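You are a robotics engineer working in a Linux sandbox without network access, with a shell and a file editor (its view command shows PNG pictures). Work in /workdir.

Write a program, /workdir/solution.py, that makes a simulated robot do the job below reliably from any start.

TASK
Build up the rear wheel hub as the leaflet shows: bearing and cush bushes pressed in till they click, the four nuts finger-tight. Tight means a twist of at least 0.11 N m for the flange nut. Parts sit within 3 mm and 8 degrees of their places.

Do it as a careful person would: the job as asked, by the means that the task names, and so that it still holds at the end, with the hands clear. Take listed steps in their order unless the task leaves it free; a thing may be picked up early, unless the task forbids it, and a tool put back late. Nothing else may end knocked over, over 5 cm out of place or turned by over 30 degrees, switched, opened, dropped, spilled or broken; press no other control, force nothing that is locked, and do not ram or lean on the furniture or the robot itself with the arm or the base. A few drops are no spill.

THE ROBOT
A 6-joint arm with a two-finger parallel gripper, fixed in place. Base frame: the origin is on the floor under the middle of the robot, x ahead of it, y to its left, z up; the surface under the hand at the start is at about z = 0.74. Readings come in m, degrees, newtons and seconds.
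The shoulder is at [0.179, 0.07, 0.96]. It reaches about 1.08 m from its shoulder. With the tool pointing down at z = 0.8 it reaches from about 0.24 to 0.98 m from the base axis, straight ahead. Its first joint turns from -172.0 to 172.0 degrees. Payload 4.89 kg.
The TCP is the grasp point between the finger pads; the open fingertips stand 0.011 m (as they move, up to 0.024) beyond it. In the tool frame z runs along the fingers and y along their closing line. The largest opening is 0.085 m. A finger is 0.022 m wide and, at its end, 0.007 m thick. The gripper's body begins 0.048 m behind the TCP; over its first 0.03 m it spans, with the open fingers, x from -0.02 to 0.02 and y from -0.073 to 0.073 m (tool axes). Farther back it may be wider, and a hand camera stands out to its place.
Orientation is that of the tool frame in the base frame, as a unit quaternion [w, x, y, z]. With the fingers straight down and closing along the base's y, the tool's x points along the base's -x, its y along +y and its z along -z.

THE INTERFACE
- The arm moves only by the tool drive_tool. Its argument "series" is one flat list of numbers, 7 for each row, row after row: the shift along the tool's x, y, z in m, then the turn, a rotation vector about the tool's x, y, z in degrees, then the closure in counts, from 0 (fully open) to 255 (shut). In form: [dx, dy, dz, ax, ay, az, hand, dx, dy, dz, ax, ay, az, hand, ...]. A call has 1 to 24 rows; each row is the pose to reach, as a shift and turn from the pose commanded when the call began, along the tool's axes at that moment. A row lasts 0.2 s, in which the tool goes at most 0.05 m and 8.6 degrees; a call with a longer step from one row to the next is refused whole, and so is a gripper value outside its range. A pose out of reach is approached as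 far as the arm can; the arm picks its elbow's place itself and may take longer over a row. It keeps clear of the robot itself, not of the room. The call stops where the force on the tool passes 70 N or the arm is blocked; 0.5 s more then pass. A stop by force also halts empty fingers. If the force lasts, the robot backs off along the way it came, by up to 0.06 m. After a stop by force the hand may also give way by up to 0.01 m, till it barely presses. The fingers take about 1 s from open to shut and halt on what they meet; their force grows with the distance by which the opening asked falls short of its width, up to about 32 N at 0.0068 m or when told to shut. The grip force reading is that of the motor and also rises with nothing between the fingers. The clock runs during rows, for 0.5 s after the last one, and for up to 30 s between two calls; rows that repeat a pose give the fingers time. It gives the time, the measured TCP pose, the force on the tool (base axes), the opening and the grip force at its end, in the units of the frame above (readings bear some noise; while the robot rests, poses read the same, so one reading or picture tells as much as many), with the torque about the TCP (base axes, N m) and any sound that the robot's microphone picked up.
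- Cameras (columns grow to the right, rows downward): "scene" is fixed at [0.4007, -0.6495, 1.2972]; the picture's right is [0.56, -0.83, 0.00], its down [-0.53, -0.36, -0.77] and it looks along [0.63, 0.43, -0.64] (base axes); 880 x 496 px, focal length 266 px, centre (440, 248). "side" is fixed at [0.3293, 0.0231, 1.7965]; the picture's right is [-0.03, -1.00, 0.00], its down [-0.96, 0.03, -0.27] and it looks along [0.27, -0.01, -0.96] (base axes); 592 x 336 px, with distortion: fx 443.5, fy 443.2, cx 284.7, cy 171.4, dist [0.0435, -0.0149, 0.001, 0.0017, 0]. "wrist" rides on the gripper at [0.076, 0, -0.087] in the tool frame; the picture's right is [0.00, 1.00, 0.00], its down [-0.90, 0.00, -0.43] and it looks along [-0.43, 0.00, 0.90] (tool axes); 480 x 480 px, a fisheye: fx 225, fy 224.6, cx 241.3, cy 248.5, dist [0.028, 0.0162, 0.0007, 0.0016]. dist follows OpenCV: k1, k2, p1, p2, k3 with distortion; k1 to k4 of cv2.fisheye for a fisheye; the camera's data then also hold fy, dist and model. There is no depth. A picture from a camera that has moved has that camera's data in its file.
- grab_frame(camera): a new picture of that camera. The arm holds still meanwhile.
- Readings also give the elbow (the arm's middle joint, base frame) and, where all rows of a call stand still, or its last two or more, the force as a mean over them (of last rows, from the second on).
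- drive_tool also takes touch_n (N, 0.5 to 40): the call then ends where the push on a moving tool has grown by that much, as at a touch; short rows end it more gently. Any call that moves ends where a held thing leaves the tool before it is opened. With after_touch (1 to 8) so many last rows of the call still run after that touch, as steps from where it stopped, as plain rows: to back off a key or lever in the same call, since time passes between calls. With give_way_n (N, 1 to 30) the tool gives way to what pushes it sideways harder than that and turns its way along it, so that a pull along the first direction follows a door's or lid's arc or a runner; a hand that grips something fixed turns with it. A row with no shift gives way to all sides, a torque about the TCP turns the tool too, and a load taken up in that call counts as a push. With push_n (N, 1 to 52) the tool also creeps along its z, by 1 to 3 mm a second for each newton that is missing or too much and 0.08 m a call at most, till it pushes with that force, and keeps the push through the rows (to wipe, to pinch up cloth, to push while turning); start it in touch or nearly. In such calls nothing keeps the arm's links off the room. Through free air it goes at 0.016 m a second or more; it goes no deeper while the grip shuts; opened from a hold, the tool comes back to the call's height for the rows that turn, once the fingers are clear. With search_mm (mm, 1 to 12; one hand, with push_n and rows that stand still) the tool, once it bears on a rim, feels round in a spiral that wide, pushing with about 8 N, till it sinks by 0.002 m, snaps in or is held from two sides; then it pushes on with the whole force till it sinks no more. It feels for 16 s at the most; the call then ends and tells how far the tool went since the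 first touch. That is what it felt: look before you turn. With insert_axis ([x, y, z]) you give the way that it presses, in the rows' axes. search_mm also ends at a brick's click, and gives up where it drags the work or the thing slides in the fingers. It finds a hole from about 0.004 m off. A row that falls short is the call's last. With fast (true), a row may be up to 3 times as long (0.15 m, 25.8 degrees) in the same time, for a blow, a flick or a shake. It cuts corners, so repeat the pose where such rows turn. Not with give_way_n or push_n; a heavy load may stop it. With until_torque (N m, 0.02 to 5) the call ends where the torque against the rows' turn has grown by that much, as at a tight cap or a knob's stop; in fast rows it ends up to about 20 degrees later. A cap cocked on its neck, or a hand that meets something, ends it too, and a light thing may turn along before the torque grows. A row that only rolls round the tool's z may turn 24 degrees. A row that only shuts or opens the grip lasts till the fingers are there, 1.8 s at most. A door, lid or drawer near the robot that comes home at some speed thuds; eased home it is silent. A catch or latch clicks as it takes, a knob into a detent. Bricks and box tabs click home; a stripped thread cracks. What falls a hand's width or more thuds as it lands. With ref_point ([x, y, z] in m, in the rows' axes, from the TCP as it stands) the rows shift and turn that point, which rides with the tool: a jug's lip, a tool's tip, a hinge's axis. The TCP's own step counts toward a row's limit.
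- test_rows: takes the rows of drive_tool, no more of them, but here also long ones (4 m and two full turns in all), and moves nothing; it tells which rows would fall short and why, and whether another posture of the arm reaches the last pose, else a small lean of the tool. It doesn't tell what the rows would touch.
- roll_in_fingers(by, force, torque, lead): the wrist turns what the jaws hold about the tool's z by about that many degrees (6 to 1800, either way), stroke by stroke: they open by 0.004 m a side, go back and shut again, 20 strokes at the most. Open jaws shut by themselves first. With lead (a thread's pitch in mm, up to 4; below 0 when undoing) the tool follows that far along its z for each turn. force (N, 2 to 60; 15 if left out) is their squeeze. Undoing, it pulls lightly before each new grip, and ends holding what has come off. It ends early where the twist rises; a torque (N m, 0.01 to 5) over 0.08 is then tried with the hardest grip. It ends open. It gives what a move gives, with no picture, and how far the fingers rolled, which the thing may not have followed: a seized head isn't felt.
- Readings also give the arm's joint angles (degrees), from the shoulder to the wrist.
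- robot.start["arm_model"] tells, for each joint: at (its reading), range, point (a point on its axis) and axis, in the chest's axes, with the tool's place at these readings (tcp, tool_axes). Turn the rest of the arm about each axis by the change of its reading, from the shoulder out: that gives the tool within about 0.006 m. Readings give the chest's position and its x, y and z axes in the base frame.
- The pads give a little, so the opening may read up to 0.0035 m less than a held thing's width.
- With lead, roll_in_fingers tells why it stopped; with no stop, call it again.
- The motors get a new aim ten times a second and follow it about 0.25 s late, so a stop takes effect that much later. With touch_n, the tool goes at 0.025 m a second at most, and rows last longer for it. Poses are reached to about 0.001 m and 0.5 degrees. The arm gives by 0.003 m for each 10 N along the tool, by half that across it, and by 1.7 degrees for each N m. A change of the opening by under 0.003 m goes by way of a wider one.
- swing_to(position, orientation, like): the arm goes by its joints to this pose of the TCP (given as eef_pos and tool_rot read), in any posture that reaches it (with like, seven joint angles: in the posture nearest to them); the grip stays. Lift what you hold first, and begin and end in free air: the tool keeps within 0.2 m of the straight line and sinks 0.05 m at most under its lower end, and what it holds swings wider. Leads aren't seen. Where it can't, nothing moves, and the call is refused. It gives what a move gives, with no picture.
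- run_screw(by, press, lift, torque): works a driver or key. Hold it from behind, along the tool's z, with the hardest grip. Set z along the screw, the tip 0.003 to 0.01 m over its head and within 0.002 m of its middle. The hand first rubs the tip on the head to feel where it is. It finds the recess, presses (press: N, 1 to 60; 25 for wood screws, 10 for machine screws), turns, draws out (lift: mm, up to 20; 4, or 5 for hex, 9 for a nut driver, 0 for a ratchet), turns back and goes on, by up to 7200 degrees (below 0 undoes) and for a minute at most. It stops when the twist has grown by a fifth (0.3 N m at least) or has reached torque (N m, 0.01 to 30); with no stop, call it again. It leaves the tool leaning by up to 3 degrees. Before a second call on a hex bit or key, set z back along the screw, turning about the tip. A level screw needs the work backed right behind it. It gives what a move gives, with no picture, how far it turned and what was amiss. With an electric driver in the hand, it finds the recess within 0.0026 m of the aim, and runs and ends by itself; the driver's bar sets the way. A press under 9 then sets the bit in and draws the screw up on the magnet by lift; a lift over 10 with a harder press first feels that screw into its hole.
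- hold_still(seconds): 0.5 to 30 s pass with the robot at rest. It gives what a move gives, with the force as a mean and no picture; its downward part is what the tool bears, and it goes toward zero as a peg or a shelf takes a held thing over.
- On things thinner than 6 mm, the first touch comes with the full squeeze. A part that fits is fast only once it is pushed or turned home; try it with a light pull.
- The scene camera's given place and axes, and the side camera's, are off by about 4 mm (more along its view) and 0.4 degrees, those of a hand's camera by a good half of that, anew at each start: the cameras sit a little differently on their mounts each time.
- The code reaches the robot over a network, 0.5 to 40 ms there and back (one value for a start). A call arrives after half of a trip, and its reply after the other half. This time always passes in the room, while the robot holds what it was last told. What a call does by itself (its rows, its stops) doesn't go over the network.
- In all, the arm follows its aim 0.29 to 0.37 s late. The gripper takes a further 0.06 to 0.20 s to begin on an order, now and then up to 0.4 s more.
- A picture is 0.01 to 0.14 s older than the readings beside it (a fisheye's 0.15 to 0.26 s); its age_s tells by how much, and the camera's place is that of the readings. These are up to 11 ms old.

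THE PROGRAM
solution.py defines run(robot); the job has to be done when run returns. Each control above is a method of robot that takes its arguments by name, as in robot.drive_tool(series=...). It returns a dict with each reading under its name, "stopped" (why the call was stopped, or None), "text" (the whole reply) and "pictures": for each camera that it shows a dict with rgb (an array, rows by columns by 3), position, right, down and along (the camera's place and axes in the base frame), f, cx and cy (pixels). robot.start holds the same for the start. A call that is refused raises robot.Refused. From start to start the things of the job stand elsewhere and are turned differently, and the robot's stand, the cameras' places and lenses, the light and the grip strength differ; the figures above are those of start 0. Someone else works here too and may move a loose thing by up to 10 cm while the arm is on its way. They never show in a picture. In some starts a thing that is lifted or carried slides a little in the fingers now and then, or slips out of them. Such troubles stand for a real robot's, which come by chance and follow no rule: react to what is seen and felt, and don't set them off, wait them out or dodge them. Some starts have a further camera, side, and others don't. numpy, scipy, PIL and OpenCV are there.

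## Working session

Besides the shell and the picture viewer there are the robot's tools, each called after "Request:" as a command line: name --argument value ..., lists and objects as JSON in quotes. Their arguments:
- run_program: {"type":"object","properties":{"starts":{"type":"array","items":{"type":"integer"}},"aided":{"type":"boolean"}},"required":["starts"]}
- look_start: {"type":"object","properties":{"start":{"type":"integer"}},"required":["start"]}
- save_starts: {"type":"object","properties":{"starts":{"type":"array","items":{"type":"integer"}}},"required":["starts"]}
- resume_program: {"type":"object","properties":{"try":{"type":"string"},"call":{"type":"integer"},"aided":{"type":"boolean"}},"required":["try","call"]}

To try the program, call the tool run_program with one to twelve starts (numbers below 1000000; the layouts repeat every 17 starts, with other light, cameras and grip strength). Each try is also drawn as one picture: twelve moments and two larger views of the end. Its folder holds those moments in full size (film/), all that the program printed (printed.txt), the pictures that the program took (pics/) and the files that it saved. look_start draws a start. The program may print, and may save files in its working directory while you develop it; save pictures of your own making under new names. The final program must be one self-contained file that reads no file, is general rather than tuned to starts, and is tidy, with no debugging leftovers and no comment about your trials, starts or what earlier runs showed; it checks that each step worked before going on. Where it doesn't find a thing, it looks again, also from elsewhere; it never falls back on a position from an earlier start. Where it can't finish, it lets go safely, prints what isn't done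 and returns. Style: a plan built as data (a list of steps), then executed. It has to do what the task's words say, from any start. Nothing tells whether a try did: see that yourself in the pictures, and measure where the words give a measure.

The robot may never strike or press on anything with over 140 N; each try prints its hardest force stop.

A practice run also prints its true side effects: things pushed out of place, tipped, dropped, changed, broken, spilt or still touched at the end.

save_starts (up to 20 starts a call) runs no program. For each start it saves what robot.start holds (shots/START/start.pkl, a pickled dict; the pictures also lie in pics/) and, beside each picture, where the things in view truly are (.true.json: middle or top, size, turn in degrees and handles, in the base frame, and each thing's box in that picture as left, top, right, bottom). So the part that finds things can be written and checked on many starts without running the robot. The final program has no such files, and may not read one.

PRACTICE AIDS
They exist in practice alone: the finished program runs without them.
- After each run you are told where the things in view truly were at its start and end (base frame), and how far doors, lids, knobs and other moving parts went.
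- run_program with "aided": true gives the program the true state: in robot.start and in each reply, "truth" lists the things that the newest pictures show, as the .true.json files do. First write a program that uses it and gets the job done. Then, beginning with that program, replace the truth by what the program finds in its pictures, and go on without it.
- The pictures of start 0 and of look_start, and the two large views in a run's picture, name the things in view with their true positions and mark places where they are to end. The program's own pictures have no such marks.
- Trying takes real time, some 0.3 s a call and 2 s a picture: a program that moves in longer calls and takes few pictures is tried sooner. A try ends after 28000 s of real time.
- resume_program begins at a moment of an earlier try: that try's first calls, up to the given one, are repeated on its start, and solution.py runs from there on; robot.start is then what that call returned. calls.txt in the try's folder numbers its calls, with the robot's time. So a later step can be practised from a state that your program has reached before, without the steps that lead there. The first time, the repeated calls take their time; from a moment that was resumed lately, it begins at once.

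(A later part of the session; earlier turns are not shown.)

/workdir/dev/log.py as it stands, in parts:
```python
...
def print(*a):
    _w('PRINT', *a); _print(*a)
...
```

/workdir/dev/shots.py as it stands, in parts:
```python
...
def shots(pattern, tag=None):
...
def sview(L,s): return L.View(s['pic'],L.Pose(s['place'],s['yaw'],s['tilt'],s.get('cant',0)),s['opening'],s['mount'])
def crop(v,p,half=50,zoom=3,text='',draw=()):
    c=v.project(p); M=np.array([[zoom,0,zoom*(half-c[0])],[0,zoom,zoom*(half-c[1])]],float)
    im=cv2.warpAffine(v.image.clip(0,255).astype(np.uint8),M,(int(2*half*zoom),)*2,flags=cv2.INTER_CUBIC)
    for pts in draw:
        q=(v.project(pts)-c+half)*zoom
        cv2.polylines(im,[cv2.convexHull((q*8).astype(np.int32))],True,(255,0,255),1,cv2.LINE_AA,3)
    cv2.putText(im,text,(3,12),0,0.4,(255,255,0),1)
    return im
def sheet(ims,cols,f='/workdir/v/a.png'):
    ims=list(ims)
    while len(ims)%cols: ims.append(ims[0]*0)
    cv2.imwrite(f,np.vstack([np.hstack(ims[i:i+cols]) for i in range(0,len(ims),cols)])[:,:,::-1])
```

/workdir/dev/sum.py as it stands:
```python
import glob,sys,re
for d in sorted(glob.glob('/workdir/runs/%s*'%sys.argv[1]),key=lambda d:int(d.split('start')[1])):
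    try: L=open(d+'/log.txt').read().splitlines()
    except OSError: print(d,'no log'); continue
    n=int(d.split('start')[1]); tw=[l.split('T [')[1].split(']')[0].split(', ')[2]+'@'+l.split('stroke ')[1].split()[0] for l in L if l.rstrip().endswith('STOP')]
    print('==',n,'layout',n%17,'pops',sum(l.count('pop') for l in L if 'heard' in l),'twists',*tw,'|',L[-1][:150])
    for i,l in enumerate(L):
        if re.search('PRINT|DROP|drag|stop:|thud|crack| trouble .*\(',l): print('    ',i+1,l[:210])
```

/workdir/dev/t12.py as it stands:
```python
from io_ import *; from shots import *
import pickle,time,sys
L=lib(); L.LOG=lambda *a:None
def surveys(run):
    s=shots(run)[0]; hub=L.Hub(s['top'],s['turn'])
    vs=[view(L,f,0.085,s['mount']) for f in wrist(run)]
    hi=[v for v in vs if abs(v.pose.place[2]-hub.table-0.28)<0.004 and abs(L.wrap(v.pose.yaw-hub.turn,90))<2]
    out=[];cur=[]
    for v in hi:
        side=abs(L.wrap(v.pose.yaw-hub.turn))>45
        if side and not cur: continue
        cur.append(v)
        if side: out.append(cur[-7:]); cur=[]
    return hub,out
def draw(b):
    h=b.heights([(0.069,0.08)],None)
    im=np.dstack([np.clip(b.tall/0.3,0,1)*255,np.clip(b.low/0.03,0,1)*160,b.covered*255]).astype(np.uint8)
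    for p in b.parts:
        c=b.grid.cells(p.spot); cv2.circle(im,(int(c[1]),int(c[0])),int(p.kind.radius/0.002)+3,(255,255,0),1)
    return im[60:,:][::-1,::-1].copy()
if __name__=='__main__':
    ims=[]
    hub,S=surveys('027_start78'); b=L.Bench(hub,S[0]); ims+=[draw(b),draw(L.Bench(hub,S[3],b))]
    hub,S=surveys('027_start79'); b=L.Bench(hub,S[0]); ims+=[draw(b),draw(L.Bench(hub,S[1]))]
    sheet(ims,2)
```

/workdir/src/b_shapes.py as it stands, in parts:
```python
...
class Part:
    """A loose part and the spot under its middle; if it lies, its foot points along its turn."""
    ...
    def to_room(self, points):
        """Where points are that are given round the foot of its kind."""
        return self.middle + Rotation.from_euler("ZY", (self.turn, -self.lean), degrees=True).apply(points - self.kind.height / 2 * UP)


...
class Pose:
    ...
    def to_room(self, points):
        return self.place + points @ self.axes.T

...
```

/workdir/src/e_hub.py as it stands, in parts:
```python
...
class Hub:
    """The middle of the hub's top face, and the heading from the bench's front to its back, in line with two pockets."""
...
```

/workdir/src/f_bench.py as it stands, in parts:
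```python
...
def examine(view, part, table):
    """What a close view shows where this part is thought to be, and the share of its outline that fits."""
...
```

Request:
run_program --starts '[72,73,74,75,76,77,80,82,84,95,96]' --aided true

```text
start 72: the program ran to its end; ended at 805 s after 436 calls; force stops 0; side effects: none; picture: runs/029_start72/film.png
truly, at the start (base frame, m): distance tube middle [0.28, -0.616, 0.762], turned -9.0 degrees; sprocket carrier middle [0.238, -0.731, 0.761], turned -110.0 degrees; bright drive sprocket middle [0.545, -0.441, 0.757], turned -127.0 degrees; axle collar middle [0.029, -0.604, 0.75], turned -44.0 degrees; wheel bearing middle [0.126, -0.824, 0.746], turned -142.0 degrees; cush bush middle [0.338, -0.684, 0.752], turned -79.0 degrees; cush bush middle [0.29, -0.847, 0.752], turned -152.0 degrees; cush bush middle [0.487, -0.703, 0.752], turned 100.0 degrees; cush bush middle [0.163, -0.632, 0.752], turned -5.0 degrees; flange nut middle [0.801, -0.502, 0.746], turned 8.0 degrees; flange nut middle [0.72, -0.395, 0.746], turned -142.0 degrees; flange nut middle [0.295, -0.535, 0.746], turned -178.0 degrees; flange nut middle [0.427, -0.726, 0.746], turned -58.0 degrees; sprocket board middle [0.545, -0.441, 0.747], turned -127.0 degrees
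truly, at the end (base frame, m): distance tube middle [0.417, -0.587, 0.793], turned 75.0 degrees; sprocket carrier middle [0.417, -0.587, 0.833], turned -135.0 degrees; bright drive sprocket middle [0.417, -0.587, 0.841], turned -135.0 degrees; axle collar middle [0.417, -0.587, 0.852], turned -45.0 degrees; wheel bearing middle [0.417, -0.587, 0.822], turned -143.0 degrees; cush bush middle [0.443, -0.561, 0.818], turned -147.0 degrees; cush bush middle [0.391, -0.613, 0.818], turned -154.0 degrees; cush bush middle [0.443, -0.613, 0.818], turned 101.0 degrees; cush bush middle [0.391, -0.561, 0.818], turned -3.0 degrees; flange nut middle [0.417, -0.544, 0.85], turned 30.0 degrees; flange nut middle [0.417, -0.63, 0.85], turned -89.0 degrees; flange nut middle [0.46, -0.587, 0.85], turned -175.0 degrees; flange nut middle [0.374, -0.587, 0.85], turned -87.0 degrees; sprocket board middle [0.545, -0.441, 0.747], turned -127.0 degrees; hub leaflet middle [0.648, -0.732, 0.873], turned -133.0 degrees

start 73: the program ran to its end; ended at 787 s after 441 calls; force stops 0; side effects: none; picture: runs/029_start73/film.png
truly, at the start (base frame, m): distance tube middle [0.523, -0.625, 0.762], turned -41.0 degrees; sprocket carrier middle [0.363, -0.562, 0.761], turned -38.0 degrees; bright drive sprocket middle [0.723, -0.327, 0.757], turned -132.0 degrees; axle collar middle [0.189, -0.639, 0.75], turned -82.0 degrees; wheel bearing middle [0.376, -0.708, 0.746], turned 55.0 degrees; cush bush middle [0.41, -0.379, 0.752], turned -94.0 degrees; cush bush middle [0.581, -0.283, 0.752], turned 121.0 degrees; cush bush middle [0.324, -0.295, 0.752], turned 110.0 degrees; cush bush middle [0.284, -0.637, 0.752], turned -81.0 degrees; flange nut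 middle [0.698, -0.492, 0.746], turned 126.0 degrees; flange nut middle [0.461, -0.315, 0.746], turned 37.0 degrees; flange nut middle [0.453, -0.504, 0.746], turned 46.0 degrees; flange nut middle [0.449, -0.417, 0.746], turned -40.0 degrees
truly, at the end (base frame, m): distance tube middle [0.559, -0.446, 0.793], turned 52.0 degrees; sprocket carrier middle [0.559, -0.445, 0.833], turned -45.0 degrees; bright drive sprocket middle [0.558, -0.445, 0.841], turned -135.0 degrees; axle collar middle [0.558, -0.445, 0.852], turned -9.0 degrees; wheel bearing middle [0.559, -0.445, 0.822], turned 55.0 degrees; cush bush middle [0.585, -0.472, 0.818], turned -88.0 degrees; cush bush middle [0.532, -0.419, 0.818], turned 116.0 degrees; cush bush middle [0.585, -0.419, 0.818], turned 113.0 degrees; cush bush middle [0.532, -0.472, 0.818], turned -127.0 degrees; flange nut middle [0.559, -0.402, 0.85], turned 127.0 degrees; flange nut middle [0.602, -0.446, 0.85], turned 27.0 degrees; flange nut middle [0.558, -0.488, 0.85], turned -29.0 degrees; flange nut middle [0.516, -0.445, 0.85], turned 128.0 degrees; sprocket board middle [0.723, -0.327, 0.747], turned -132.0 degrees; hub leaflet middle [0.768, -0.641, 0.873], turned -135.0 degrees

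start 74: the program ran to its end; ended at 978 s after 528 calls; force stops 0; side effects: none; picture: runs/029_start74/film.png
truly, at the start (base frame, m): distance tube middle [0.43, -0.427, 0.762], turned 36.0 degrees; sprocket carrier middle [0.362, -0.779, 0.761], turned -141.0 degrees; bright drive sprocket middle [0.544, -0.345, 0.757], turned -140.0 degrees; axle collar middle [0.566, -0.61, 0.75], turned -116.0 degrees; wheel bearing middle [0.231, -0.597, 0.746], turned 56.0 degrees; cush bush middle [0.465, -0.741, 0.752], turned -173.0 degrees; cush bush middle [0.099, -0.557, 0.752], turned -157.0 degrees; cush bush middle [0.247, -0.43, 0.752], turned 98.0 degrees; cush bush middle [0.337, -0.633, 0.752], turned 172.0 degrees; flange nut middle [0.741, -0.361, 0.746], turned -142.0 degrees; flange nut middle [0.58, -0.482, 0.746], turned -129.0 degrees; flange nut middle [0.555, -0.654, 0.746], turned 48.0 degrees; flange nut middle [0.341, -0.408, 0.746], turned 137.0 degrees
truly, at the end (base frame, m): distance tube middle [0.452, -0.551, 0.793], turned -78.0 degrees; sprocket carrier middle [0.452, -0.552, 0.833], turned -135.0 degrees; bright drive sprocket middle [0.453, -0.552, 0.841], turned -135.0 degrees; axle collar middle [0.452, -0.552, 0.852], turned -2.0 degrees; cush bush middle [0.479, -0.525, 0.818], turned -165.0 degrees; cush bush middle [0.426, -0.578, 0.818], turned -165.0 degrees; cush bush middle [0.479, -0.578, 0.818], turned 107.0 degrees; cush bush middle [0.426, -0.525, 0.818], turned 134.0 degrees; flange nut middle [0.453, -0.595, 0.85], turned -60.0 degrees; flange nut middle [0.452, -0.509, 0.85], turned -168.0 degrees; flange nut middle [0.495, -0.552, 0.85], turned -91.0 degrees; flange nut middle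 [0.409, -0.552, 0.85], turned 157.0 degrees; sprocket board middle [0.544, -0.345, 0.747], turned -140.0 degrees; hub leaflet middle [0.719, -0.676, 0.873], turned -134.0 degrees
distance tube: the distance tube has slid in the fingers
cush bush 2: the arm was stopped: stopped in row 9: the held thing left the tool; the commanded pose is now the measured one
the cush bush has slipped out of the fingers
axle collar: the flange nut is not where it was seen

start 75: the program ran to its end; ended at 1040 s after 580 calls; force stops 0; side effects: none; picture: runs/029_start75/film.png
truly, at the start (base frame, m): distance tube middle [0.365, -0.484, 0.762], turned 122.0 degrees; sprocket carrier middle [0.368, -0.754, 0.761], turned -144.0 degrees; bright drive sprocket middle [0.562, -0.356, 0.757], turned -126.0 degrees; axle collar middle [0.518, -0.666, 0.75], turned -165.0 degrees; wheel bearing middle [0.564, -0.59, 0.746], turned -36.0 degrees; cush bush middle [0.409, -0.414, 0.752], turned -28.0 degrees; cush bush middle [0.249, -0.842, 0.752], turned -161.0 degrees; cush bush middle [0.241, -0.777, 0.752], turned -122.0 degrees; cush bush middle [0.195, -0.85, 0.752], turned -114.0 degrees; flange nut middle [0.791, -0.347, 0.746], turned 40.0 degrees; flange nut middle [0.683, -0.51, 0.746], turned 46.0 degrees; flange nut middle [0.691, -0.28, 0.746], turned -52.0 degrees; flange nut middle [0.724, -0.335, 0.746], turned 14.0 degrees; sprocket board middle [0.562, -0.356, 0.747], turned -126.0 degrees
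truly, at the end (base frame, m): distance tube middle [0.453, -0.551, 0.793], turned -104.0 degrees; sprocket carrier middle [0.452, -0.551, 0.833], turned -136.0 degrees; bright drive sprocket middle [0.452, -0.551, 0.841], turned -135.0 degrees; axle collar middle [0.452, -0.551, 0.852], turned 63.0 degrees; wheel bearing middle [0.453, -0.552, 0.822], turned -36.0 degrees; cush bush middle [0.479, -0.578, 0.818], turned -30.0 degrees; cush bush middle [0.426, -0.525, 0.818], turned -161.0 degrees; cush bush middle [0.479, -0.525, 0.818], turned -120.0 degrees; cush bush middle [0.426, -0.578, 0.818], turned -109.0 degrees; flange nut middle [0.452, -0.594, 0.85], turned 89.0 degrees; flange nut middle [0.495, -0.552, 0.85], turned 121.0 degrees; flange nut middle [0.453, -0.508, 0.85], turned 29.0 degrees; flange nut middle [0.409, -0.551, 0.85], turned 90.0 degrees; sprocket board middle [0.562, -0.356, 0.747], turned -126.0 degrees; hub leaflet middle [0.707, -0.7, 0.873], turned -137.0 degrees
flange nut 1: the fingers missed the flange nut
flange nut 4: the flange nut has slid in the fingers
axle collar: the axle collar is not where it was seen
axle collar: no axle collar is to be seen
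axle collar: the axle collar is not where it was seen
axle collar: the axle collar is not where it was seen
axle collar: the axle collar is not where it was seen

start 76: the program ran to its end; ended at 888 s after 501 calls; force stops 0; side effects: none; picture: runs/029_start76/film.png
truly, at the start (base frame, m): distance tube middle [0.574, -0.674, 0.762], turned 161.0 degrees; sprocket carrier middle [0.428, -0.77, 0.761], turned -134.0 degrees; bright drive sprocket middle [0.638, -0.397, 0.757], turned -128.0 degrees; axle collar middle [0.408, -0.597, 0.75], turned -29.0 degrees; wheel bearing middle [0.395, -0.661, 0.746], turned 54.0 degrees; cush bush middle [0.23, -0.67, 0.752], turned -70.0 degrees; cush bush middle [0.296, -0.66, 0.752], turned -142.0 degrees; cush bush middle [0.302, -0.801, 0.752], turned 12.0 degrees; cush bush middle [0.313, -0.542, 0.752], turned -14.0 degrees; flange nut middle [0.757, -0.481, 0.746], turned 103.0 degrees; flange nut middle [0.495, -0.657, 0.746], turned -175.0 degrees; flange nut middle [0.663, -0.588, 0.746], turned 31.0 degrees; flange nut middle [0.771, -0.321, 0.746], turned -32.0 degrees; indicator bulb middle [0.785, -0.042, 0.762], turned -135.0 degrees; stop lamp bulb middle [0.824, -0.004, 0.765], turned -135.0 degrees; bulb holder middle [0.824, -0.004, 0.748], turned -135.0 degrees
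truly, at the end (base frame, m): distance tube middle [0.524, -0.552, 0.793], turned 142.0 degrees; sprocket carrier middle [0.523, -0.552, 0.833], turned -135.0 degrees; bright drive sprocket middle [0.523, -0.552, 0.841], turned -135.0 degrees; axle collar middle [0.523, -0.551, 0.852], turned -82.0 degrees; wheel bearing middle [0.523, -0.552, 0.822], turned 149.0 degrees; cush bush middle [0.497, -0.525, 0.818], turned -75.0 degrees; cush bush middle [0.549, -0.525, 0.818], turned -140.0 degrees; cush bush middle [0.497, -0.578, 0.818], turned 12.0 degrees; cush bush middle [0.549, -0.578, 0.818], turned -12.0 degrees; flange nut middle [0.523, -0.509, 0.85], turned 149.0 degrees; flange nut middle [0.48, -0.552, 0.85], turned -83.0 degrees; flange nut middle [0.566, -0.552, 0.85], turned 37.0 degrees; flange nut middle [0.523, -0.595, 0.85], turned 36.0 degrees; sprocket board middle [0.638, -0.397, 0.747], turned -128.0 degrees; hub leaflet middle [0.703, -0.753, 0.873], turned -131.0 degrees
bearing: the fingers missed the bearing
flange nut 4: the flange nut has slid in the fingers

start 77: the program ran to its end; ended at 1186 s after 613 calls; force stops 0; side effects: none; picture: runs/029_start77/film.png
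truly, at the start (base frame, m): distance tube middle [0.479, -0.356, 0.762], turned -106.0 degrees; sprocket carrier middle [0.736, -0.247, 0.761], turned -93.0 degrees; bright drive sprocket middle [0.545, 0.137, 0.757], turned -93.0 degrees; axle collar middle [0.808, -0.155, 0.75], turned -175.0 degrees; wheel bearing middle [0.503, -0.014, 0.746], turned 63.0 degrees; cush bush middle [0.589, -0.486, 0.752], turned 138.0 degrees; cush bush middle [0.642, -0.24, 0.752], turned 47.0 degrees; cush bush middle [0.678, -0.394, 0.752], turned -19.0 degrees; cush bush middle [0.815, -0.396, 0.752], turned -71.0 degrees; flange nut middle [0.716, 0.055, 0.746], turned -89.0 degrees; flange nut middle [0.807, -0.065, 0.746], turned 110.0 degrees; flange nut middle [0.7, 0.137, 0.746], turned -87.0 degrees; flange nut middle [0.5, -0.207, 0.746], turned 51.0 degrees
truly, at the end (base frame, m): distance tube middle [0.66, -0.07, 0.793], turned -9.0 degrees; sprocket carrier middle [0.66, -0.07, 0.833], turned -90.0 degrees; bright drive sprocket middle [0.66, -0.07, 0.841], turned -89.0 degrees; axle collar middle [0.808, -0.155, 0.75], turned -175.0 degrees; wheel bearing middle [0.66, -0.07, 0.822], turned 134.0 degrees; cush bush middle [0.66, -0.107, 0.818], turned 145.0 degrees; cush bush middle [0.697, -0.07, 0.818], turned 46.0 degrees; cush bush middle [0.66, -0.033, 0.818], turned -15.0 degrees; cush bush middle [0.623, -0.07, 0.818], turned -78.0 degrees; flange nut middle [0.69, -0.039, 0.85], turned -45.0 degrees; flange nut middle [0.629, -0.04, 0.85], turned 138.0 degrees; flange nut middle [0.691, -0.1, 0.85], turned -41.0 degrees; flange nut middle [0.63, -0.101, 0.85], turned 110.0 degrees; sprocket board middle [0.545, 0.137, 0.747], turned -93.0 degrees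; hub leaflet middle [0.935, -0.083, 0.873], turned -90.0 degrees
bearing: the fingers missed the bearing
sprocket: the sprocket has slid in the fingers
flange nut 1: the hand cannot get at the axle collar
flange nut 1: the hand cannot get at the axle collar
axle collar: no axle collar is to be seen
axle collar: no axle collar is to be seen
axle collar: no axle collar is to be seen
axle collar: no axle collar is to be seen
axle collar: no axle collar is to be seen
axle collar: no axle collar is to be seen
axle collar: no axle collar is to be seen
axle collar: the axle collar is not where it was seen
Stopped at axle collar: too many tries have failed. Not done: axle collar, bushes home at the end.

start 80: the program ran to its end; ended at 1263 s after 654 calls; force stops 0; side effects: none; picture: runs/029_start80/film.png
truly, at the start (base frame, m): distance tube middle [0.632, -0.072, 0.762], turned 117.0 degrees; sprocket carrier middle [0.847, -0.154, 0.761], turned 89.0 degrees; bright drive sprocket middle [0.701, 0.246, 0.757], turned -110.0 degrees; axle collar middle [0.938, 0.116, 0.75], turned -8.0 degrees; wheel bearing middle [0.912, -0.315, 0.746], turned 155.0 degrees; cush bush middle [0.842, -0.248, 0.752], turned 17.0 degrees; cush bush middle [0.758, -0.141, 0.752], turned -34.0 degrees; cush bush middle [0.73, -0.316, 0.752], turned 12.0 degrees; cush bush middle [0.762, -0.251, 0.752], turned 79.0 degrees; flange nut middle [0.948, 0.069, 0.746], turned -104.0 degrees; flange nut middle [0.94, 0.031, 0.746], turned 133.0 degrees; flange nut middle [0.872, 0.336, 0.746], turned 89.0 degrees; flange nut middle [0.65, 0.076, 0.746], turned 120.0 degrees; sprocket board middle [0.701, 0.246, 0.747], turned -110.0 degrees
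truly, at the end (base frame, m): distance tube middle [0.81, 0.03, 0.793], turned -152.0 degrees; sprocket carrier middle [0.81, 0.03, 0.833], turned 180.0 degrees; bright drive sprocket middle [0.81, 0.03, 0.841], turned -1.0 degrees; axle collar middle [0.81, 0.03, 0.852], turned 29.0 degrees; wheel bearing middle [0.81, 0.03, 0.822], turned 159.0 degrees; cush bush middle [0.81, -0.007, 0.818], turned -11.0 degrees; cush bush middle [0.847, 0.03, 0.818], turned -32.0 degrees; cush bush middle [0.773, 0.03, 0.818], turned 16.0 degrees; cush bush middle [0.81, 0.067, 0.818], turned 164.0 degrees; flange nut middle [0.84, -0.001, 0.85], turned -101.0 degrees; flange nut middle [0.84, 0.06, 0.85], turned -166.0 degrees; flange nut middle [0.78, 0.061, 0.85], turned 162.0 degrees; flange nut middle [0.779, 0.0, 0.85], turned -167.0 degrees; sprocket board middle [0.701, 0.246, 0.747], turned -110.0 degrees; hub leaflet middle [1.087, -0.035, 0.873], turned -87.0 degrees
cush bush 2: the fingers missed the cush bush
sprocket carrier: the arm was stopped: stopped in row 8: the held thing left the tool; the commanded pose is now the measured one
the sprocket carrier has slipped out of the fingers
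sprocket carrier: the arm was stopped: stopped in row 7: the held thing left the tool; the commanded pose is now the measured one
the sprocket carrier has slipped out of the fingers
sprocket: the sprocket is not where it was seen
sprocket: the sprocket is not where it was seen
flange nut 2: the axle collar is not where it was seen
flange nut 2: the flange nut has slid in the fingers
flange nut 3: the axle collar is not where it was seen
flange nut 3: the axle collar is not where it was seen
flange nut 3: the axle collar is not where it was seen
flange nut 4: the axle collar is not where it was seen

start 82: the program ran to its end; ended at 797 s after 436 calls; force stops 0; side effects: none; picture: runs/029_start82/film.png
truly, at the start (base frame, m): distance tube middle [0.507, -0.694, 0.762], turned 144.0 degrees; sprocket carrier middle [0.357, -0.683, 0.761], turned -38.0 degrees; bright drive sprocket middle [0.623, -0.325, 0.757], turned -131.0 degrees; axle collar middle [0.162, -0.482, 0.75], turned 164.0 degrees; wheel bearing middle [0.708, -0.463, 0.746], turned -11.0 degrees; cush bush middle [0.191, -0.665, 0.752], turned 163.0 degrees; cush bush middle [0.462, -0.626, 0.752], turned -88.0 degrees; cush bush middle [0.312, -0.446, 0.752], turned 17.0 degrees; cush bush middle [0.245, -0.372, 0.752], turned -145.0 degrees; flange nut middle [0.744, -0.196, 0.746], turned 149.0 degrees; flange nut middle [0.826, -0.321, 0.746], turned -6.0 degrees; flange nut middle [0.397, -0.432, 0.746], turned 43.0 degrees; flange nut middle [0.365, -0.391, 0.746], turned -154.0 degrees; sprocket board middle [0.623, -0.325, 0.747], turned -131.0 degrees
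truly, at the end (base frame, m): distance tube middle [0.523, -0.481, 0.793], turned 148.0 degrees; sprocket carrier middle [0.523, -0.481, 0.833], turned -45.0 degrees; bright drive sprocket middle [0.523, -0.481, 0.841], turned -135.0 degrees; axle collar middle [0.523, -0.481, 0.852], turned 163.0 degrees; wheel bearing middle [0.523, -0.481, 0.822], turned -9.0 degrees; cush bush middle [0.497, -0.507, 0.818], turned 160.0 degrees; cush bush middle [0.497, -0.455, 0.818], turned -91.0 degrees; cush bush middle [0.549, -0.455, 0.818], turned 12.0 degrees; cush bush middle [0.549, -0.507, 0.818], turned -148.0 degrees; flange nut middle [0.523, -0.524, 0.85], turned -151.0 degrees; flange nut middle [0.524, -0.438, 0.85], turned 55.0 degrees; flange nut middle [0.48, -0.481, 0.85], turned -32.0 degrees; flange nut middle [0.566, -0.481, 0.85], turned -171.0 degrees; sprocket board middle [0.623, -0.325, 0.747], turned -131.0 degrees; hub leaflet middle [0.712, -0.692, 0.873], turned -134.0 degrees

start 84: the program ran to its end; ended at 1053 s after 577 calls; force stops 0; side effects: none; picture: runs/029_start84/film.png
truly, at the start (base frame, m): distance tube middle [0.63, 0.297, 0.762], turned -113.0 degrees; sprocket carrier middle [0.799, 0.335, 0.761], turned 161.0 degrees; bright drive sprocket middle [0.249, 0.52, 0.757], turned -18.0 degrees; axle collar middle [0.559, 0.271, 0.75], turned 174.0 degrees; wheel bearing middle [0.578, 0.346, 0.746], turned 106.0 degrees; cush bush middle [0.664, 0.128, 0.752], turned -107.0 degrees; cush bush middle [0.661, 0.424, 0.752], turned -53.0 degrees; cush bush middle [0.476, 0.237, 0.752], turned -18.0 degrees; cush bush middle [0.662, 0.364, 0.752], turned 145.0 degrees; flange nut middle [0.353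, 0.392, 0.746], turned 101.0 degrees; flange nut middle [0.483, 0.633, 0.746], turned -75.0 degrees; flange nut middle [0.63, 0.46, 0.746], turned 37.0 degrees; flange nut middle [0.542, 0.541, 0.746], turned -132.0 degrees; sprocket board middle [0.249, 0.52, 0.747], turned -18.0 degrees
truly, at the end (base frame, m): distance tube middle [0.481, 0.452, 0.793], turned -34.0 degrees; sprocket carrier middle [0.481, 0.453, 0.833], turned 134.0 degrees; bright drive sprocket middle [0.481, 0.452, 0.841], turned 44.0 degrees; axle collar middle [0.48, 0.453, 0.852], turned 173.0 degrees; wheel bearing middle [0.481, 0.453, 0.822], turned 66.0 degrees; cush bush middle [0.507, 0.426, 0.818], turned -108.0 degrees; cush bush middle [0.507, 0.479, 0.818], turned -99.0 degrees; cush bush middle [0.455, 0.479, 0.818], turned -15.0 degrees; cush bush middle [0.455, 0.426, 0.818], turned 143.0 degrees; flange nut middle [0.481, 0.496, 0.85], turned 60.0 degrees; flange nut middle [0.438, 0.453, 0.85], turned -96.0 degrees; flange nut middle [0.48, 0.41, 0.85], turned 15.0 degrees; flange nut middle [0.524, 0.452, 0.85], turned 169.0 degrees; sprocket board middle [0.249, 0.52, 0.747], turned -18.0 degrees; hub leaflet middle [0.632, 0.69, 0.873], turned -40.0 degrees
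distance tube: the distance tube has slid in the fingers
sprocket: the hand cannot get at the sprocket
flange nut 1: the fingers missed the flange nut
flange nut 2: the axle collar is not where it was seen
flange nut 4: the axle collar is not where it was seen
flange nut 4: the axle collar is not where it was seen

start 95: the program ran to its end; ended at 829 s after 457 calls; force stops 0; side effects: none; picture: runs/029_start95/film.png
truly, at the start (base frame, m): distance tube middle [0.519, -0.534, 0.762], turned 45.0 degrees; sprocket carrier middle [0.358, -0.861, 0.761], turned -120.0 degrees; bright drive sprocket middle [0.662, -0.496, 0.757], turned -135.0 degrees; axle collar middle [0.108, -0.867, 0.75], turned -174.0 degrees; wheel bearing middle [0.241, -0.736, 0.746], turned 20.0 degrees; cush bush middle [0.469, -0.787, 0.752], turned -83.0 degrees; cush bush middle [0.253, -0.65, 0.752], turned 136.0 degrees; cush bush middle [0.4, -0.503, 0.752], turned -43.0 degrees; cush bush middle [0.335, -0.701, 0.752], turned -165.0 degrees; flange nut middle [0.596, -0.668, 0.746], turned -128.0 degrees; flange nut middle [0.57, -0.713, 0.746], turned 29.0 degrees; flange nut middle [0.745, -0.585, 0.746], turned -107.0 degrees; flange nut middle [0.802, -0.655, 0.746], turned 100.0 degrees; sprocket board middle [0.662, -0.496, 0.747], turned -135.0 degrees
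truly, at the end (base frame, m): distance tube middle [0.453, -0.622, 0.793], turned -27.0 degrees; sprocket carrier middle [0.452, -0.622, 0.833], turned -45.0 degrees; bright drive sprocket middle [0.452, -0.622, 0.841], turned -135.0 degrees; axle collar middle [0.452, -0.622, 0.852], turned -172.0 degrees; wheel bearing middle [0.453, -0.622, 0.822], turned 19.0 degrees; cush bush middle [0.479, -0.596, 0.818], turned -79.0 degrees; cush bush middle [0.426, -0.648, 0.818], turned 134.0 degrees; cush bush middle [0.479, -0.648, 0.818], turned -40.0 degrees; cush bush middle [0.426, -0.596, 0.818], turned 161.0 degrees; flange nut middle [0.409, -0.622, 0.85], turned -118.0 degrees; flange nut middle [0.495, -0.622, 0.85], turned 34.0 degrees; flange nut middle [0.452, -0.665, 0.85], turned -115.0 degrees; flange nut middle [0.453, -0.579, 0.85], turned -31.0 degrees; sprocket board middle [0.662, -0.496, 0.747], turned -135.0 degrees; hub leaflet middle [0.633, -0.843, 0.873], turned -136.0 degrees

start 96: the program ran to its end; ended at 1111 s after 588 calls; force stops 0; side effects: none; picture: runs/029_start96/film.png
truly, at the start (base frame, m): distance tube middle [0.746, 0.387, 0.762], turned -171.0 degrees; sprocket carrier middle [0.939, 0.215, 0.761], turned -50.0 degrees; bright drive sprocket middle [0.517, 0.397, 0.757], turned -34.0 degrees; axle collar middle [0.777, 0.243, 0.75], turned -64.0 degrees; wheel bearing middle [1.089, 0.239, 0.746], turned -37.0 degrees; cush bush middle [0.688, 0.092, 0.752], turned 174.0 degrees; cush bush middle [0.811, 0.068, 0.752], turned -157.0 degrees; cush bush middle [0.799, 0.417, 0.752], turned 126.0 degrees; cush bush middle [0.796, 0.345, 0.752], turned -89.0 degrees; flange nut middle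 [0.418, 0.492, 0.746], turned -19.0 degrees; flange nut middle [0.699, 0.74, 0.746], turned 118.0 degrees; flange nut middle [0.587, 0.671, 0.746], turned 7.0 degrees; flange nut middle [0.573, 0.226, 0.746], turned -38.0 degrees; indicator bulb middle [0.184, 0.573, 0.762], turned -45.0 degrees; stop lamp bulb middle [0.145, 0.612, 0.765], turned -45.0 degrees; indicator lens middle [0.23, 0.654, 0.765], turned -45.0 degrees
truly, at the end (base frame, m): sprocket carrier middle [0.693, 0.311, 0.833], turned -135.0 degrees; bright drive sprocket middle [0.693, 0.311, 0.841], turned -45.0 degrees; axle collar middle [0.693, 0.311, 0.852], turned -157.0 degrees; wheel bearing middle [0.693, 0.311, 0.822], turned -133.0 degrees; cush bush middle [0.667, 0.285, 0.818], turned 179.0 degrees; cush bush middle [0.719, 0.285, 0.818], turned -164.0 degrees; cush bush middle [0.719, 0.337, 0.818], turned 118.0 degrees; cush bush middle [0.667, 0.337, 0.818], turned 91.0 degrees; flange nut middle [0.65, 0.311, 0.85], turned 35.0 degrees; flange nut middle [0.693, 0.268, 0.85], turned 123.0 degrees; flange nut middle [0.736, 0.312, 0.85], turned 100.0 degrees; flange nut middle [0.693, 0.354, 0.85], turned -43.0 degrees; sprocket board middle [0.517, 0.397, 0.747], turned -34.0 degrees; hub leaflet middle [0.941, 0.464, 0.873], turned -46.0 degrees
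bearing: the fingers missed the bearing
sprocket carrier: the sprocket carrier has slid in the fingers
flange nut 3: the flange nut has slid in the fingers
```

```bash
cd /workdir && python3 dev/sum.py 029
```

```text
== 72 layout 4 pops 2 twists 0.27@2205 0.22@2174 0.26@2181 0.23@2177 |   805 #435 end clicks 5 []
== 73 layout 5 pops 0 twists 0.32@2180 0.28@2199 0.26@2201 0.22@2176 |   787 #440 end clicks 5 []
== 74 layout 6 pops 2 twists 0.19@2180 0.22@2231 0.23@2197 0.24@2209 |   978 #527 end clicks 5 []
     7 PRINT distance tube: the distance tube has slid in the fingers
     35       heard thud at 207.8
     36       DROP cush bush offsets [40.6, -25.4] height 188.0
     37       stop: stopped in row 9: the held thing left the tool; the commanded pose is now the measured one at 207.8 [463.2, -598.4, 928.1]
     38 PRINT cush bush 2: the arm was stopped: stopped in row 9: the held thing left the tool; the commanded pose is now the measured one
     40 PRINT the cush bush has slipped out of the fingers
     207 PRINT axle collar: the flange nut is not where it was seen
== 75 layout 7 pops 20 twists 0.2@2211 0.24@2176 0.26@2181 0.24@2180 |  1040 #579 end clicks 5 []
     68 PRINT flange nut 1: the fingers missed the flange nut
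     182 PRINT flange nut 4: the flange nut has slid in the fingers
     221 PRINT axle collar: the axle collar is not where it was seen
     224 PRINT axle collar: no axle collar is to be seen
     228 PRINT axle collar: the axle collar is not where it was seen
     232 PRINT axle collar: the axle collar is not where it was seen
     236 PRINT axle collar: the axle collar is not where it was seen
== 76 layout 8 pops 4 twists 0.19@2170 0.19@2170 0.25@2182 0.19@2170 |   888 #500 end clicks 5 []
     11 PRINT bearing: the fingers missed the bearing
     165 PRINT flange nut 4: the flange nut has slid in the fingers
== 77 layout 9 pops 3 twists 0.23@2178 0.27@2205 0.2@2174 0.22@2174 |  1186 #612 end clicks 5 [('llar', [0.808, -0.155, 0.75], 0)]
     11 PRINT bearing: the fingers missed the bearing
     76 PRINT sprocket: the sprocket has slid in the fingers
     86 PRINT flange nut 1: the hand cannot get at the axle collar
     89 PRINT flange nut 1: the hand cannot get at the axle collar
     211 PRINT axle collar: no axle collar is to be seen
     214 PRINT axle collar: no axle collar is to be seen
     217 PRINT axle collar: no axle collar is to be seen
     220 PRINT axle collar: no axle collar is to be seen
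     223 PRINT axle collar: no axle collar is to be seen
     226 PRINT axle collar: no axle collar is to be seen
     229 PRINT axle collar: no axle collar is to be seen
     233 PRINT axle collar: the axle collar is not where it was seen
     235 PRINT Stopped at axle collar: too many tries have failed. Not done: axle collar, bushes home at the end.
== 80 layout 12 pops 1 twists 0.21@2182 0.26@2183 0.2@2213 0.21@2176 |  1263 #653 end clicks 5 []
     27 PRINT cush bush 2: the fingers missed the cush bush
     57       DROP sprocket carrier offsets [24.1, -125.3] height 191.1
     58       stop: stopped in row 8: the held thing left the tool; the commanded pose is now the measured one at 316.5 [834.5, -95.2, 931.0]
     59 PRINT sprocket carrier: the arm was stopped: stopped in row 8: the held thing left the tool; the commanded pose is now the measured one
     61 PRINT the sprocket carrier has slipped out of the fingers
     66       DROP sprocket carrier offsets [44.6, -169.9] height 190.5
     67       stop: stopped in row 7: the held thing left the tool; the commanded pose is now the measured one at 370.8 [855.1, -139.8, 930.4]
     68 PRINT sprocket carrier: the arm was stopped: stopped in row 7: the held thing left the tool; the commanded pose is now the measured one
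     70 PRINT the sprocket carrier has slipped out of the fingers
     80 PRINT sprocket: the sprocket is not where it was seen
     84 PRINT sprocket: the sprocket is not where it was seen
     128 PRINT flange nut 2: the axle collar is not where it was seen
     135 PRINT flange nut 2: the flange nut has slid in the fingers
     165 PRINT flange nut 3: the axle collar is not where it was seen
     169 PRINT flange nut 3: the axle collar is not where it was seen
     174 PRINT flange nut 3: the axle collar is not where it was seen
     207 PRINT flange nut 4: the axle collar is not where it was seen
== 82 layout 14 pops 20 twists 0.2@2198 0.31@2182 0.25@2170 0.27@2178 |   797 #435 end clicks 5 []
== 84 layout 16 pops 27 twists 0.2@2181 0.2@2164 0.28@2219 0.19@2188 |  1053 #576 end clicks 5 []
     7 PRINT distance tube: the distance tube has slid in the fingers
     72 PRINT sprocket: the hand cannot get at the sprocket
     88 PRINT flange nut 1: the fingers missed the flange nut
     127 PRINT flange nut 2: the axle collar is not where it was seen
     194 PRINT flange nut 4: the axle collar is not where it was seen
     199 PRINT flange nut 4: the axle collar is not where it was seen
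== 95 layout 10 pops 11 twists 0.19@2174 0.19@2205 0.29@2181 0.22@2202 |   829 #456 end clicks 5 []
== 96 layout 11 pops 11 twists 0.27@2165 0.22@2178 0.23@2205 0.19@2202 |  1111 #587 end clicks 5 []
     11   127 #70 drag Pose(place=array([1.0851, 0.2272, 0.7761]), yaw=132.42402175094523, tilt=-9.519366084383185, cant=-43.16525704933587) [-0.035  -0.0606  0.    ] [ 0.      0.     -0.0032]
     12   130 #71 dragged [0.4, 1.7, 2.3]
     16 PRINT bearing: the fingers missed the bearing
     66 PRINT sprocket carrier: the sprocket carrier has slid in the fingers
     144 PRINT flange nut 3: the flange nut has slid in the fingers/workdir/dev/sum.py:8: SyntaxWarning: invalid escape sequence '\('
  if re.search('PRINT|DROP|drag|stop:|thud|crack| trouble .*\(',l): print('    ',i+1,l[:210])
```

```bash
cd /workdir && sed -i 's/re.search(.PRINT/re.search(r'"'"'PRINT/' dev/sum.py; for s in 74 75 76 77 80 84 96; do echo "== $s"; grep -E -B3 -A0 "has slid" runs/029_start$s/log.txt | cut -c1-150 | grep -v "^--"; done; echo; cat runs/029_start*/log.txt | grep -E " slide " | awk '{printf "%.1f ", $4*1000}' | tr ' ' '\n' | sort -n | uniq -c | awk '{printf "%s:%s ", $2,$1}'
```

```text
== 74
   96 #54 bore -0.002
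   96 #54 took distance tube opening 0.0177 foot [-2.3, 0.0, 32.4] 0.0 off [0.2, -0.4, -0.2] yaw/tilt 63.21 0
  103 #57 slide 0.0018
PRINT distance tube: the distance tube has slid in the fingers
== 75
  654 #390 bore -0.0037
  654 #390 took flange nut opening 0.0128 foot [-3.7, -0.0, 24.2] 0.0 off [0.6, -0.4, 0.5] yaw/tilt -123.64 0
  659 #393 slide 0.0029
PRINT flange nut 4: the flange nut has slid in the fingers
== 76
  689 #394 bore -0.0002
  689 #394 took flange nut opening 0.013 foot [-0.9, 0.0, 24.0] 0.0 off [0.1, 0.8, 0.3] yaw/tilt -122.62 0
  694 #397 slide 0.0016
PRINT flange nut 4: the flange nut has slid in the fingers
== 77
  362 #214 bore -0.0021
  362 #214 took sprocket opening 0.0523 foot [0.0, -45.7, 16.2] 0.0 off [-0.1, 0.5, -0.0] yaw/tilt -3.24 0
  367 #217 slide 0.0023
PRINT sprocket: the sprocket has slid in the fingers
== 80
  728 #386 bore -0.0039
  728 #386 took flange nut opening 0.0126 foot [-3.8, 0.0, 23.3] 0.0 off [-0.0, -0.2, -0.4] yaw/tilt -85.36 0
  734 #389 slide 0.0024
PRINT flange nut 2: the flange nut has slid in the fingers
== 84
   97 #62 bore 0.0008
   97 #62 took distance tube opening 0.0177 foot [0.8, 0.0, 32.5] 0.0 off [-0.8, -0.8, -0.1] yaw/tilt -42.67 0
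  103 #65 slide -0.0017
PRINT distance tube: the distance tube has slid in the fingers
== 96
  399 #216 bore 0.0031
  399 #216 took sprocket carrier opening 0.044 foot [-0.1, -0.0, 32.5] 0.0 off [-0.3, -0.4, 1.3] yaw/tilt 129.35 0
  404 #219 slide -0.0024
PRINT sprocket carrier: the sprocket carrier has slid in the fingers
  712 #386 bore -0.004
  712 #386 took flange nut opening 0.015 foot [-3.2, 0.0, 24.6] 0.0 off [0.7, -0.4, 0.9] yaw/tilt -26.29 0
  718 #389 slide 0.0033
PRINT flange nut 3: the flange nut has slid in the fingers

-2.4:1 -1.7:1 -1.1:1 -0.9:2 -0.8:2 -0.7:2 -0.6:4 -0.5:8 -0.4:7 -0.3:8 -0.2:14 -0.1:26 0.0:15 0.1:12 0.2:14 0.3:11 0.4:10 0.6:3 0.7:3 0.9:1 1.0:2 1.1:2 1.6:1 1.8:2 2.3:1 2.4:1 2.9:1 3.3:1 
```

```bash
cd /workdir && sed -n '83,92p;208,234p' runs/029_start77/log.txt | grep -v "trouble\|PRINT" | cut -c1-200; echo; sed -n '218,240p' runs/029_start75/log.txt | grep -v "trouble\|PRINT" | cut -c1-200; echo;  sed -n '52,88p' runs/029_start80/log.txt | grep -v "PRINT" | cut -c1-200; echo; sed -n '69,78p' runs/029_start84/log.txt | cut -c1-200; sed -n '32,43p' runs/029_start74/log.txt | cut -c1-200
```

```text
  394 #235 lowered sprocket reached 20.69 off [-0.1, 0.4] F [-0.2, -0.5, -4.6]
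  404 #241 top 4 N excess -0.2 clicks 5
  412 #245 top 4 N excess -0.1 clicks 5
  439 #260 survey hub [ 0.6605 -0.07    0.8281] 0.14  nut ring ring llar  nut llar
  480 #275 survey hub [ 0.6605 -0.07    0.8281] 0.14  nut ring ring  nut  nut llar
  498 #277 inspect flange nut -> flange nut 1.0 yaw/tilt -72 0 0 at [0.7163 0.0548] turn 0.0 0 | true flange nut [0.3, -0.2] -89.0 0
  925 #493 top 10 N excess -0.1 clicks 5
  936 #498 top 10 N excess 0.1 clicks 5
  948 #503 top 10 N excess 0.0 clicks 5
  969 #518 survey hub [ 0.6605 -0.07    0.8281] 0.14 ring ring
 1001 #533 survey hub [ 0.6605 -0.07    0.8281] 0.14 ring ring
 1033 #548 survey hub [ 0.6605 -0.07    0.8281] 0.14 ring ring
 1066 #563 survey hub [ 0.6605 -0.07    0.8281] 0.14 ring ring
 1100 #578 survey hub [ 0.6605 -0.07    0.8281] 0.14 ring ring
 1132 #593 survey hub [ 0.6605 -0.07    0.8281] 0.14 ring ring
 1166 #608 survey hub [ 0.6605 -0.07    0.8281] 0.14 ring ring llar  nut llar
 1182 #610 inspect axle collar -> axle collar 0.43 yaw/tilt 1 0 0 at [ 0.8076 -0.1552] turn 0.0 0 | true axle collar [-0.4, -0.2] -175.0 0

  787 #463 top 10 N excess 0.3 clicks 5
  798 #468 top 10 N excess 0.4 clicks 5
  804 #471 inspect axle collar -> axle collar 0.54 yaw/tilt 80 0 0 at [ 0.519  -0.6657] turn 0.0 0 | true axle collar [1.0, 0.3] -165.0 0
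  829 #487 survey hub [ 0.4528 -0.5513  0.8279] -45.07 ring
  860 #502 survey hub [ 0.4528 -0.5513  0.8279] -45.07 ring ring llar llar
  877 #504 inspect axle collar -> axle collar 0.59 yaw/tilt -104 0 0 at [ 0.5185 -0.6661] turn 0.0 0 | true axle collar [0.5, -0.1] -165.0 0
  899 #519 survey hub [ 0.4528 -0.5513  0.8279] -45.07  nut ring ring llar llar llar
  919 #522 inspect axle collar -> axle collar 0.51 yaw/tilt 72 0 0 at [ 0.5192 -0.6652] turn 0.0 0 | true axle collar [1.2, 0.8] -165.0 0
  943 #538 survey hub [ 0.4528 -0.5513  0.8279] -45.07 ring ring llar
  964 #541 inspect axle collar -> axle collar 0.54 yaw/tilt 72 0 0 at [ 0.5185 -0.6658] turn 0.0 0 | true axle collar [0.5, 0.2] -165.0 0
  988 #557 survey hub [ 0.4528 -0.5513  0.8279] -45.07 ring ring llar llar
 1004 #559 inspect axle collar -> axle collar 0.68 yaw/tilt -104 0 0 at [ 0.5182 -0.666 ] turn 0.0 0 | true axle collar [0.2, -0.0] -165.0 0
 1018 #566 bore -0.0007

      heard snap at 303.5
  304 #176 top 12 N excess 0.2 clicks 5
  307 #178 inspect sprocket carrier -> sprocket carrier 0.84 yaw/tilt 0 0 0 at [ 0.8471 -0.1539] turn -1.13 0 | true sprocket carrier [0.1, 0.1] 89.0 0
  313 #183 bore -0.0008
  313 #183 took sprocket carrier opening 0.044 foot [-0.1, 0.0, 31.4] 0.0 off [-0.2, -0.3, 0.2] yaw/tilt -1.13 0
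      DROP sprocket carrier offsets [24.1, -125.3] height 191.1
      stop: stopped in row 8: the held thing left the tool; the commanded pose is now the measured one at 316.5 [834.5, -95.2, 931.0]
  316 #185 trouble clicks 5 []
  339 #201 survey hub [0.8103 0.0301 0.8279] 0.0443 rier cket  nut ring ring  nut bush_ llar llar llar
  362 #203 inspect sprocket carrier -> sprocket carrier 0.85 yaw/tilt -90 0 0 at [ 0.8601 -0.162 ] turn -0.58 0 | true sprocket carrier [1.1, -0.0] 89.0 0
  368 #208 bore 0.0028
  368 #208 took sprocket carrier opening 0.0441 foot [-0.4, 0.0, 31.0] 0.0 off [-0.6, 0.3, -0.2] yaw/tilt -90.58 0
      DROP sprocket carrier offsets [44.6, -169.9] height 190.5
      stop: stopped in row 7: the held thing left the tool; the commanded pose is now the measured one at 370.8 [855.1, -139.8, 930.4]
  371 #210 trouble clicks 5 []
  396 #226 survey hub [0.8103 0.0301 0.8279] 0.0443 rier cket  nut ring ring  nut llar llar llar llar
  415 #228 inspect sprocket carrier -> sprocket carrier 0.8 yaw/tilt -90 0 0 at [ 0.9008 -0.1621] turn 3.81 0 | true sprocket carrier [0.8, -0.1] 94.0 0
  421 #233 bore -0.0004
  421 #233 took sprocket carrier opening 0.0439 foot [-0.4, 0.0, 31.8] 0.0 off [-0.3, 0.4, 0.6] yaw/tilt -86.19 0
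  427 #236 slide 0.0001
  427 #236 inhand opening 0.0439 true-thought [0.5, 0.3, 0.3] turn -0.19 tilt 0
  432 #238 lowered sprocket carrier reached -15.7 off [0.4, -0.4] F [0.4, -0.1, -2.6]
  441 #244 top 4 N excess 0.2 clicks 5
  444 #246 inspect sprocket -> sprocket 0.37 yaw/tilt -18 0 0 at [0.7043 0.2405] turn 69.87 0 | true bright drive sprocket [3.3, -5.5] -110.0 0
  444 #246 trouble clicks 5 []
  466 #261 survey hub [0.8103 0.0301 0.8279] 0.0443 cket  nut ring ring  nut llar llar llar llar llar
  487 #264 inspect sprocket -> sprocket 0.36 yaw/tilt 72 0 0 at [0.7037 0.2511] turn 70.09 0 | true bright drive sprocket [2.7, 5.1] -110.0 0
  487 #264 trouble clicks 5 []
  510 #279 survey hub [0.8103 0.0301 0.8279] 0.0443 cket  nut ring ring  nut bush llar llar llar
  532 #281 inspect sprocket -> sprocket 0.98 yaw/tilt -108 0 0 at [0.7019 0.2453] turn 70.16 0 | true bright drive sprocket [0.9, -0.7] -110.0 0
  539 #286 bore -0.0004

  313 #201 lowered sprocket carrier reached -1.3 off [0.3, 0.2] F [1.1, 0.0, -3.4]
  316 #202 lowered sprocket carrier reached -15.8 off [0.0, -0.3] F [2.3, 0.3, -3.1]
  325 #208 top 4 N excess 0.1 clicks 5
PRINT sprocket: the hand cannot get at the sprocket
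  325 #208 trouble clicks 5 []
  349 #223 survey hub [0.4804 0.453  0.828 ] 44.92 cket  nut llar ring ring llar llar  nut  nut  nut
  370 #225 inspect sprocket -> sprocket 0.89 yaw/tilt -18 0 0 at [0.2482 0.5202] turn 71.49 0 | true bright drive sprocket [-0.8, 0.2] -18.0 0
  377 #230 bore 0.0011
  377 #230 took sprocket opening 0.0525 foot [-0.9, -45.7, 16.6] 0.0 off [-0.9, 0.6, 0.3] yaw/tilt -18.51 0
  382 #233 slide -0.0001
  198 #118 inspect cush bush -> cush bush 1.0 yaw/tilt -30 0 0 at [ 0.4652 -0.7406] turn 0.0 0 | true cush bush [0.2, 0.4] -173.0 0
  204 #123 bore -0.0005
  204 #123 took cush bush opening 0.0214 foot [-0.5, -0.0, 24.1] 0.0 off [0.3, 0.6, 0.1] yaw/tilt -29.87 0
      heard thud at 207.8
      DROP cush bush offsets [40.6, -25.4] height 188.0
      stop: stopped in row 9: the held thing left the tool; the commanded pose is now the measured one at 207.8 [463.2, -598.4, 928.1]
PRINT cush bush 2: the arm was stopped: stopped in row 9: the held thing left the tool; the commanded pose is now the measured one
  208 #125 trouble clicks 2 []
PRINT the cush bush has slipped out of the fingers
  231 #141 survey hub [ 0.4525 -0.5517  0.8281] -45.02 rier cket bush  nut bush ring ring  nut  nut  nut bush llar
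  252 #143 inspect cush bush -> cush bush 1.0 yaw/tilt -38 0 0 at [ 0.468 -0.736] turn 0.0 0 | true cush bush [-0.0, -0.0] -163.0 0
  258 #148 bore -0.0004
```

```bash
cd /workdir/dev && cat > t17.py <<'E'
from t12 import *
K={k.name:k for k in (*L.SMALL_KINDS,L.CARRIER,L.SPROCKET)}
ims=[]
for run,clocks in (('029_start75',(804,877,919,1004)),('029_start77',(1182,)),('029_start80',(444,487,532))):
  for s in shots(run,'inspect'):
    if min(abs(s['clock']-c) for c in clocks)>1: continue
    hub=L.Hub(s['top'],s['turn']); v=sview(L,s); k=K[s['kind']]
    f,sup=L.examine(v,L.Part(k,s['foot'],s['pturn']),hub.table)
    print(run,s['clock'],f.spot,sup,s['foot'])
    half,z=(150,1) if k.square else (50,3)
    a=crop(v,f.middle,half,z,'%s %d %.2f'%(run[-2:],s['clock'],sup),[f.to_room(p) for p in k.outlines])
    im=v.image; v.image=np.dstack([v.cover*255]*3); b=crop(v,f.middle,half,z); v.image=im
    ims.append(np.vstack([a,b]))
sheet(ims,4)
E
python3 t17.py
```

```text
029_start75 804.5 [ 0.519  -0.6657  0.7399] 0.5405405405405406 [ 0.5183 -0.666   0.7399]
029_start75 877.3 [ 0.5185 -0.6661  0.7399] 0.5945945945945946 [ 0.5214 -0.667   0.7399]
029_start75 918.9 [ 0.5192 -0.6652  0.7399] 0.5135135135135135 [ 0.5203 -0.6679  0.7399]
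029_start75 1004.4 [ 0.5182 -0.666   0.7399] 0.6756756756756757 [ 0.5213 -0.6665  0.7399]
029_start77 1182.5 [ 0.8076 -0.1552  0.7401] 0.43243243243243246 [ 0.8124 -0.1558  0.7401]
029_start80 444.1 [0.7043 0.2405 0.7399] 0.37438423645320196 [0.6993 0.2431 0.7539]
029_start80 487.1 [0.7037 0.2511 0.7399] 0.36 [0.6993 0.2431 0.7539]
029_start80 532.1 [0.7019 0.2453 0.7539] 0.9765258215962441 [0.6993 0.2431 0.7539]
```

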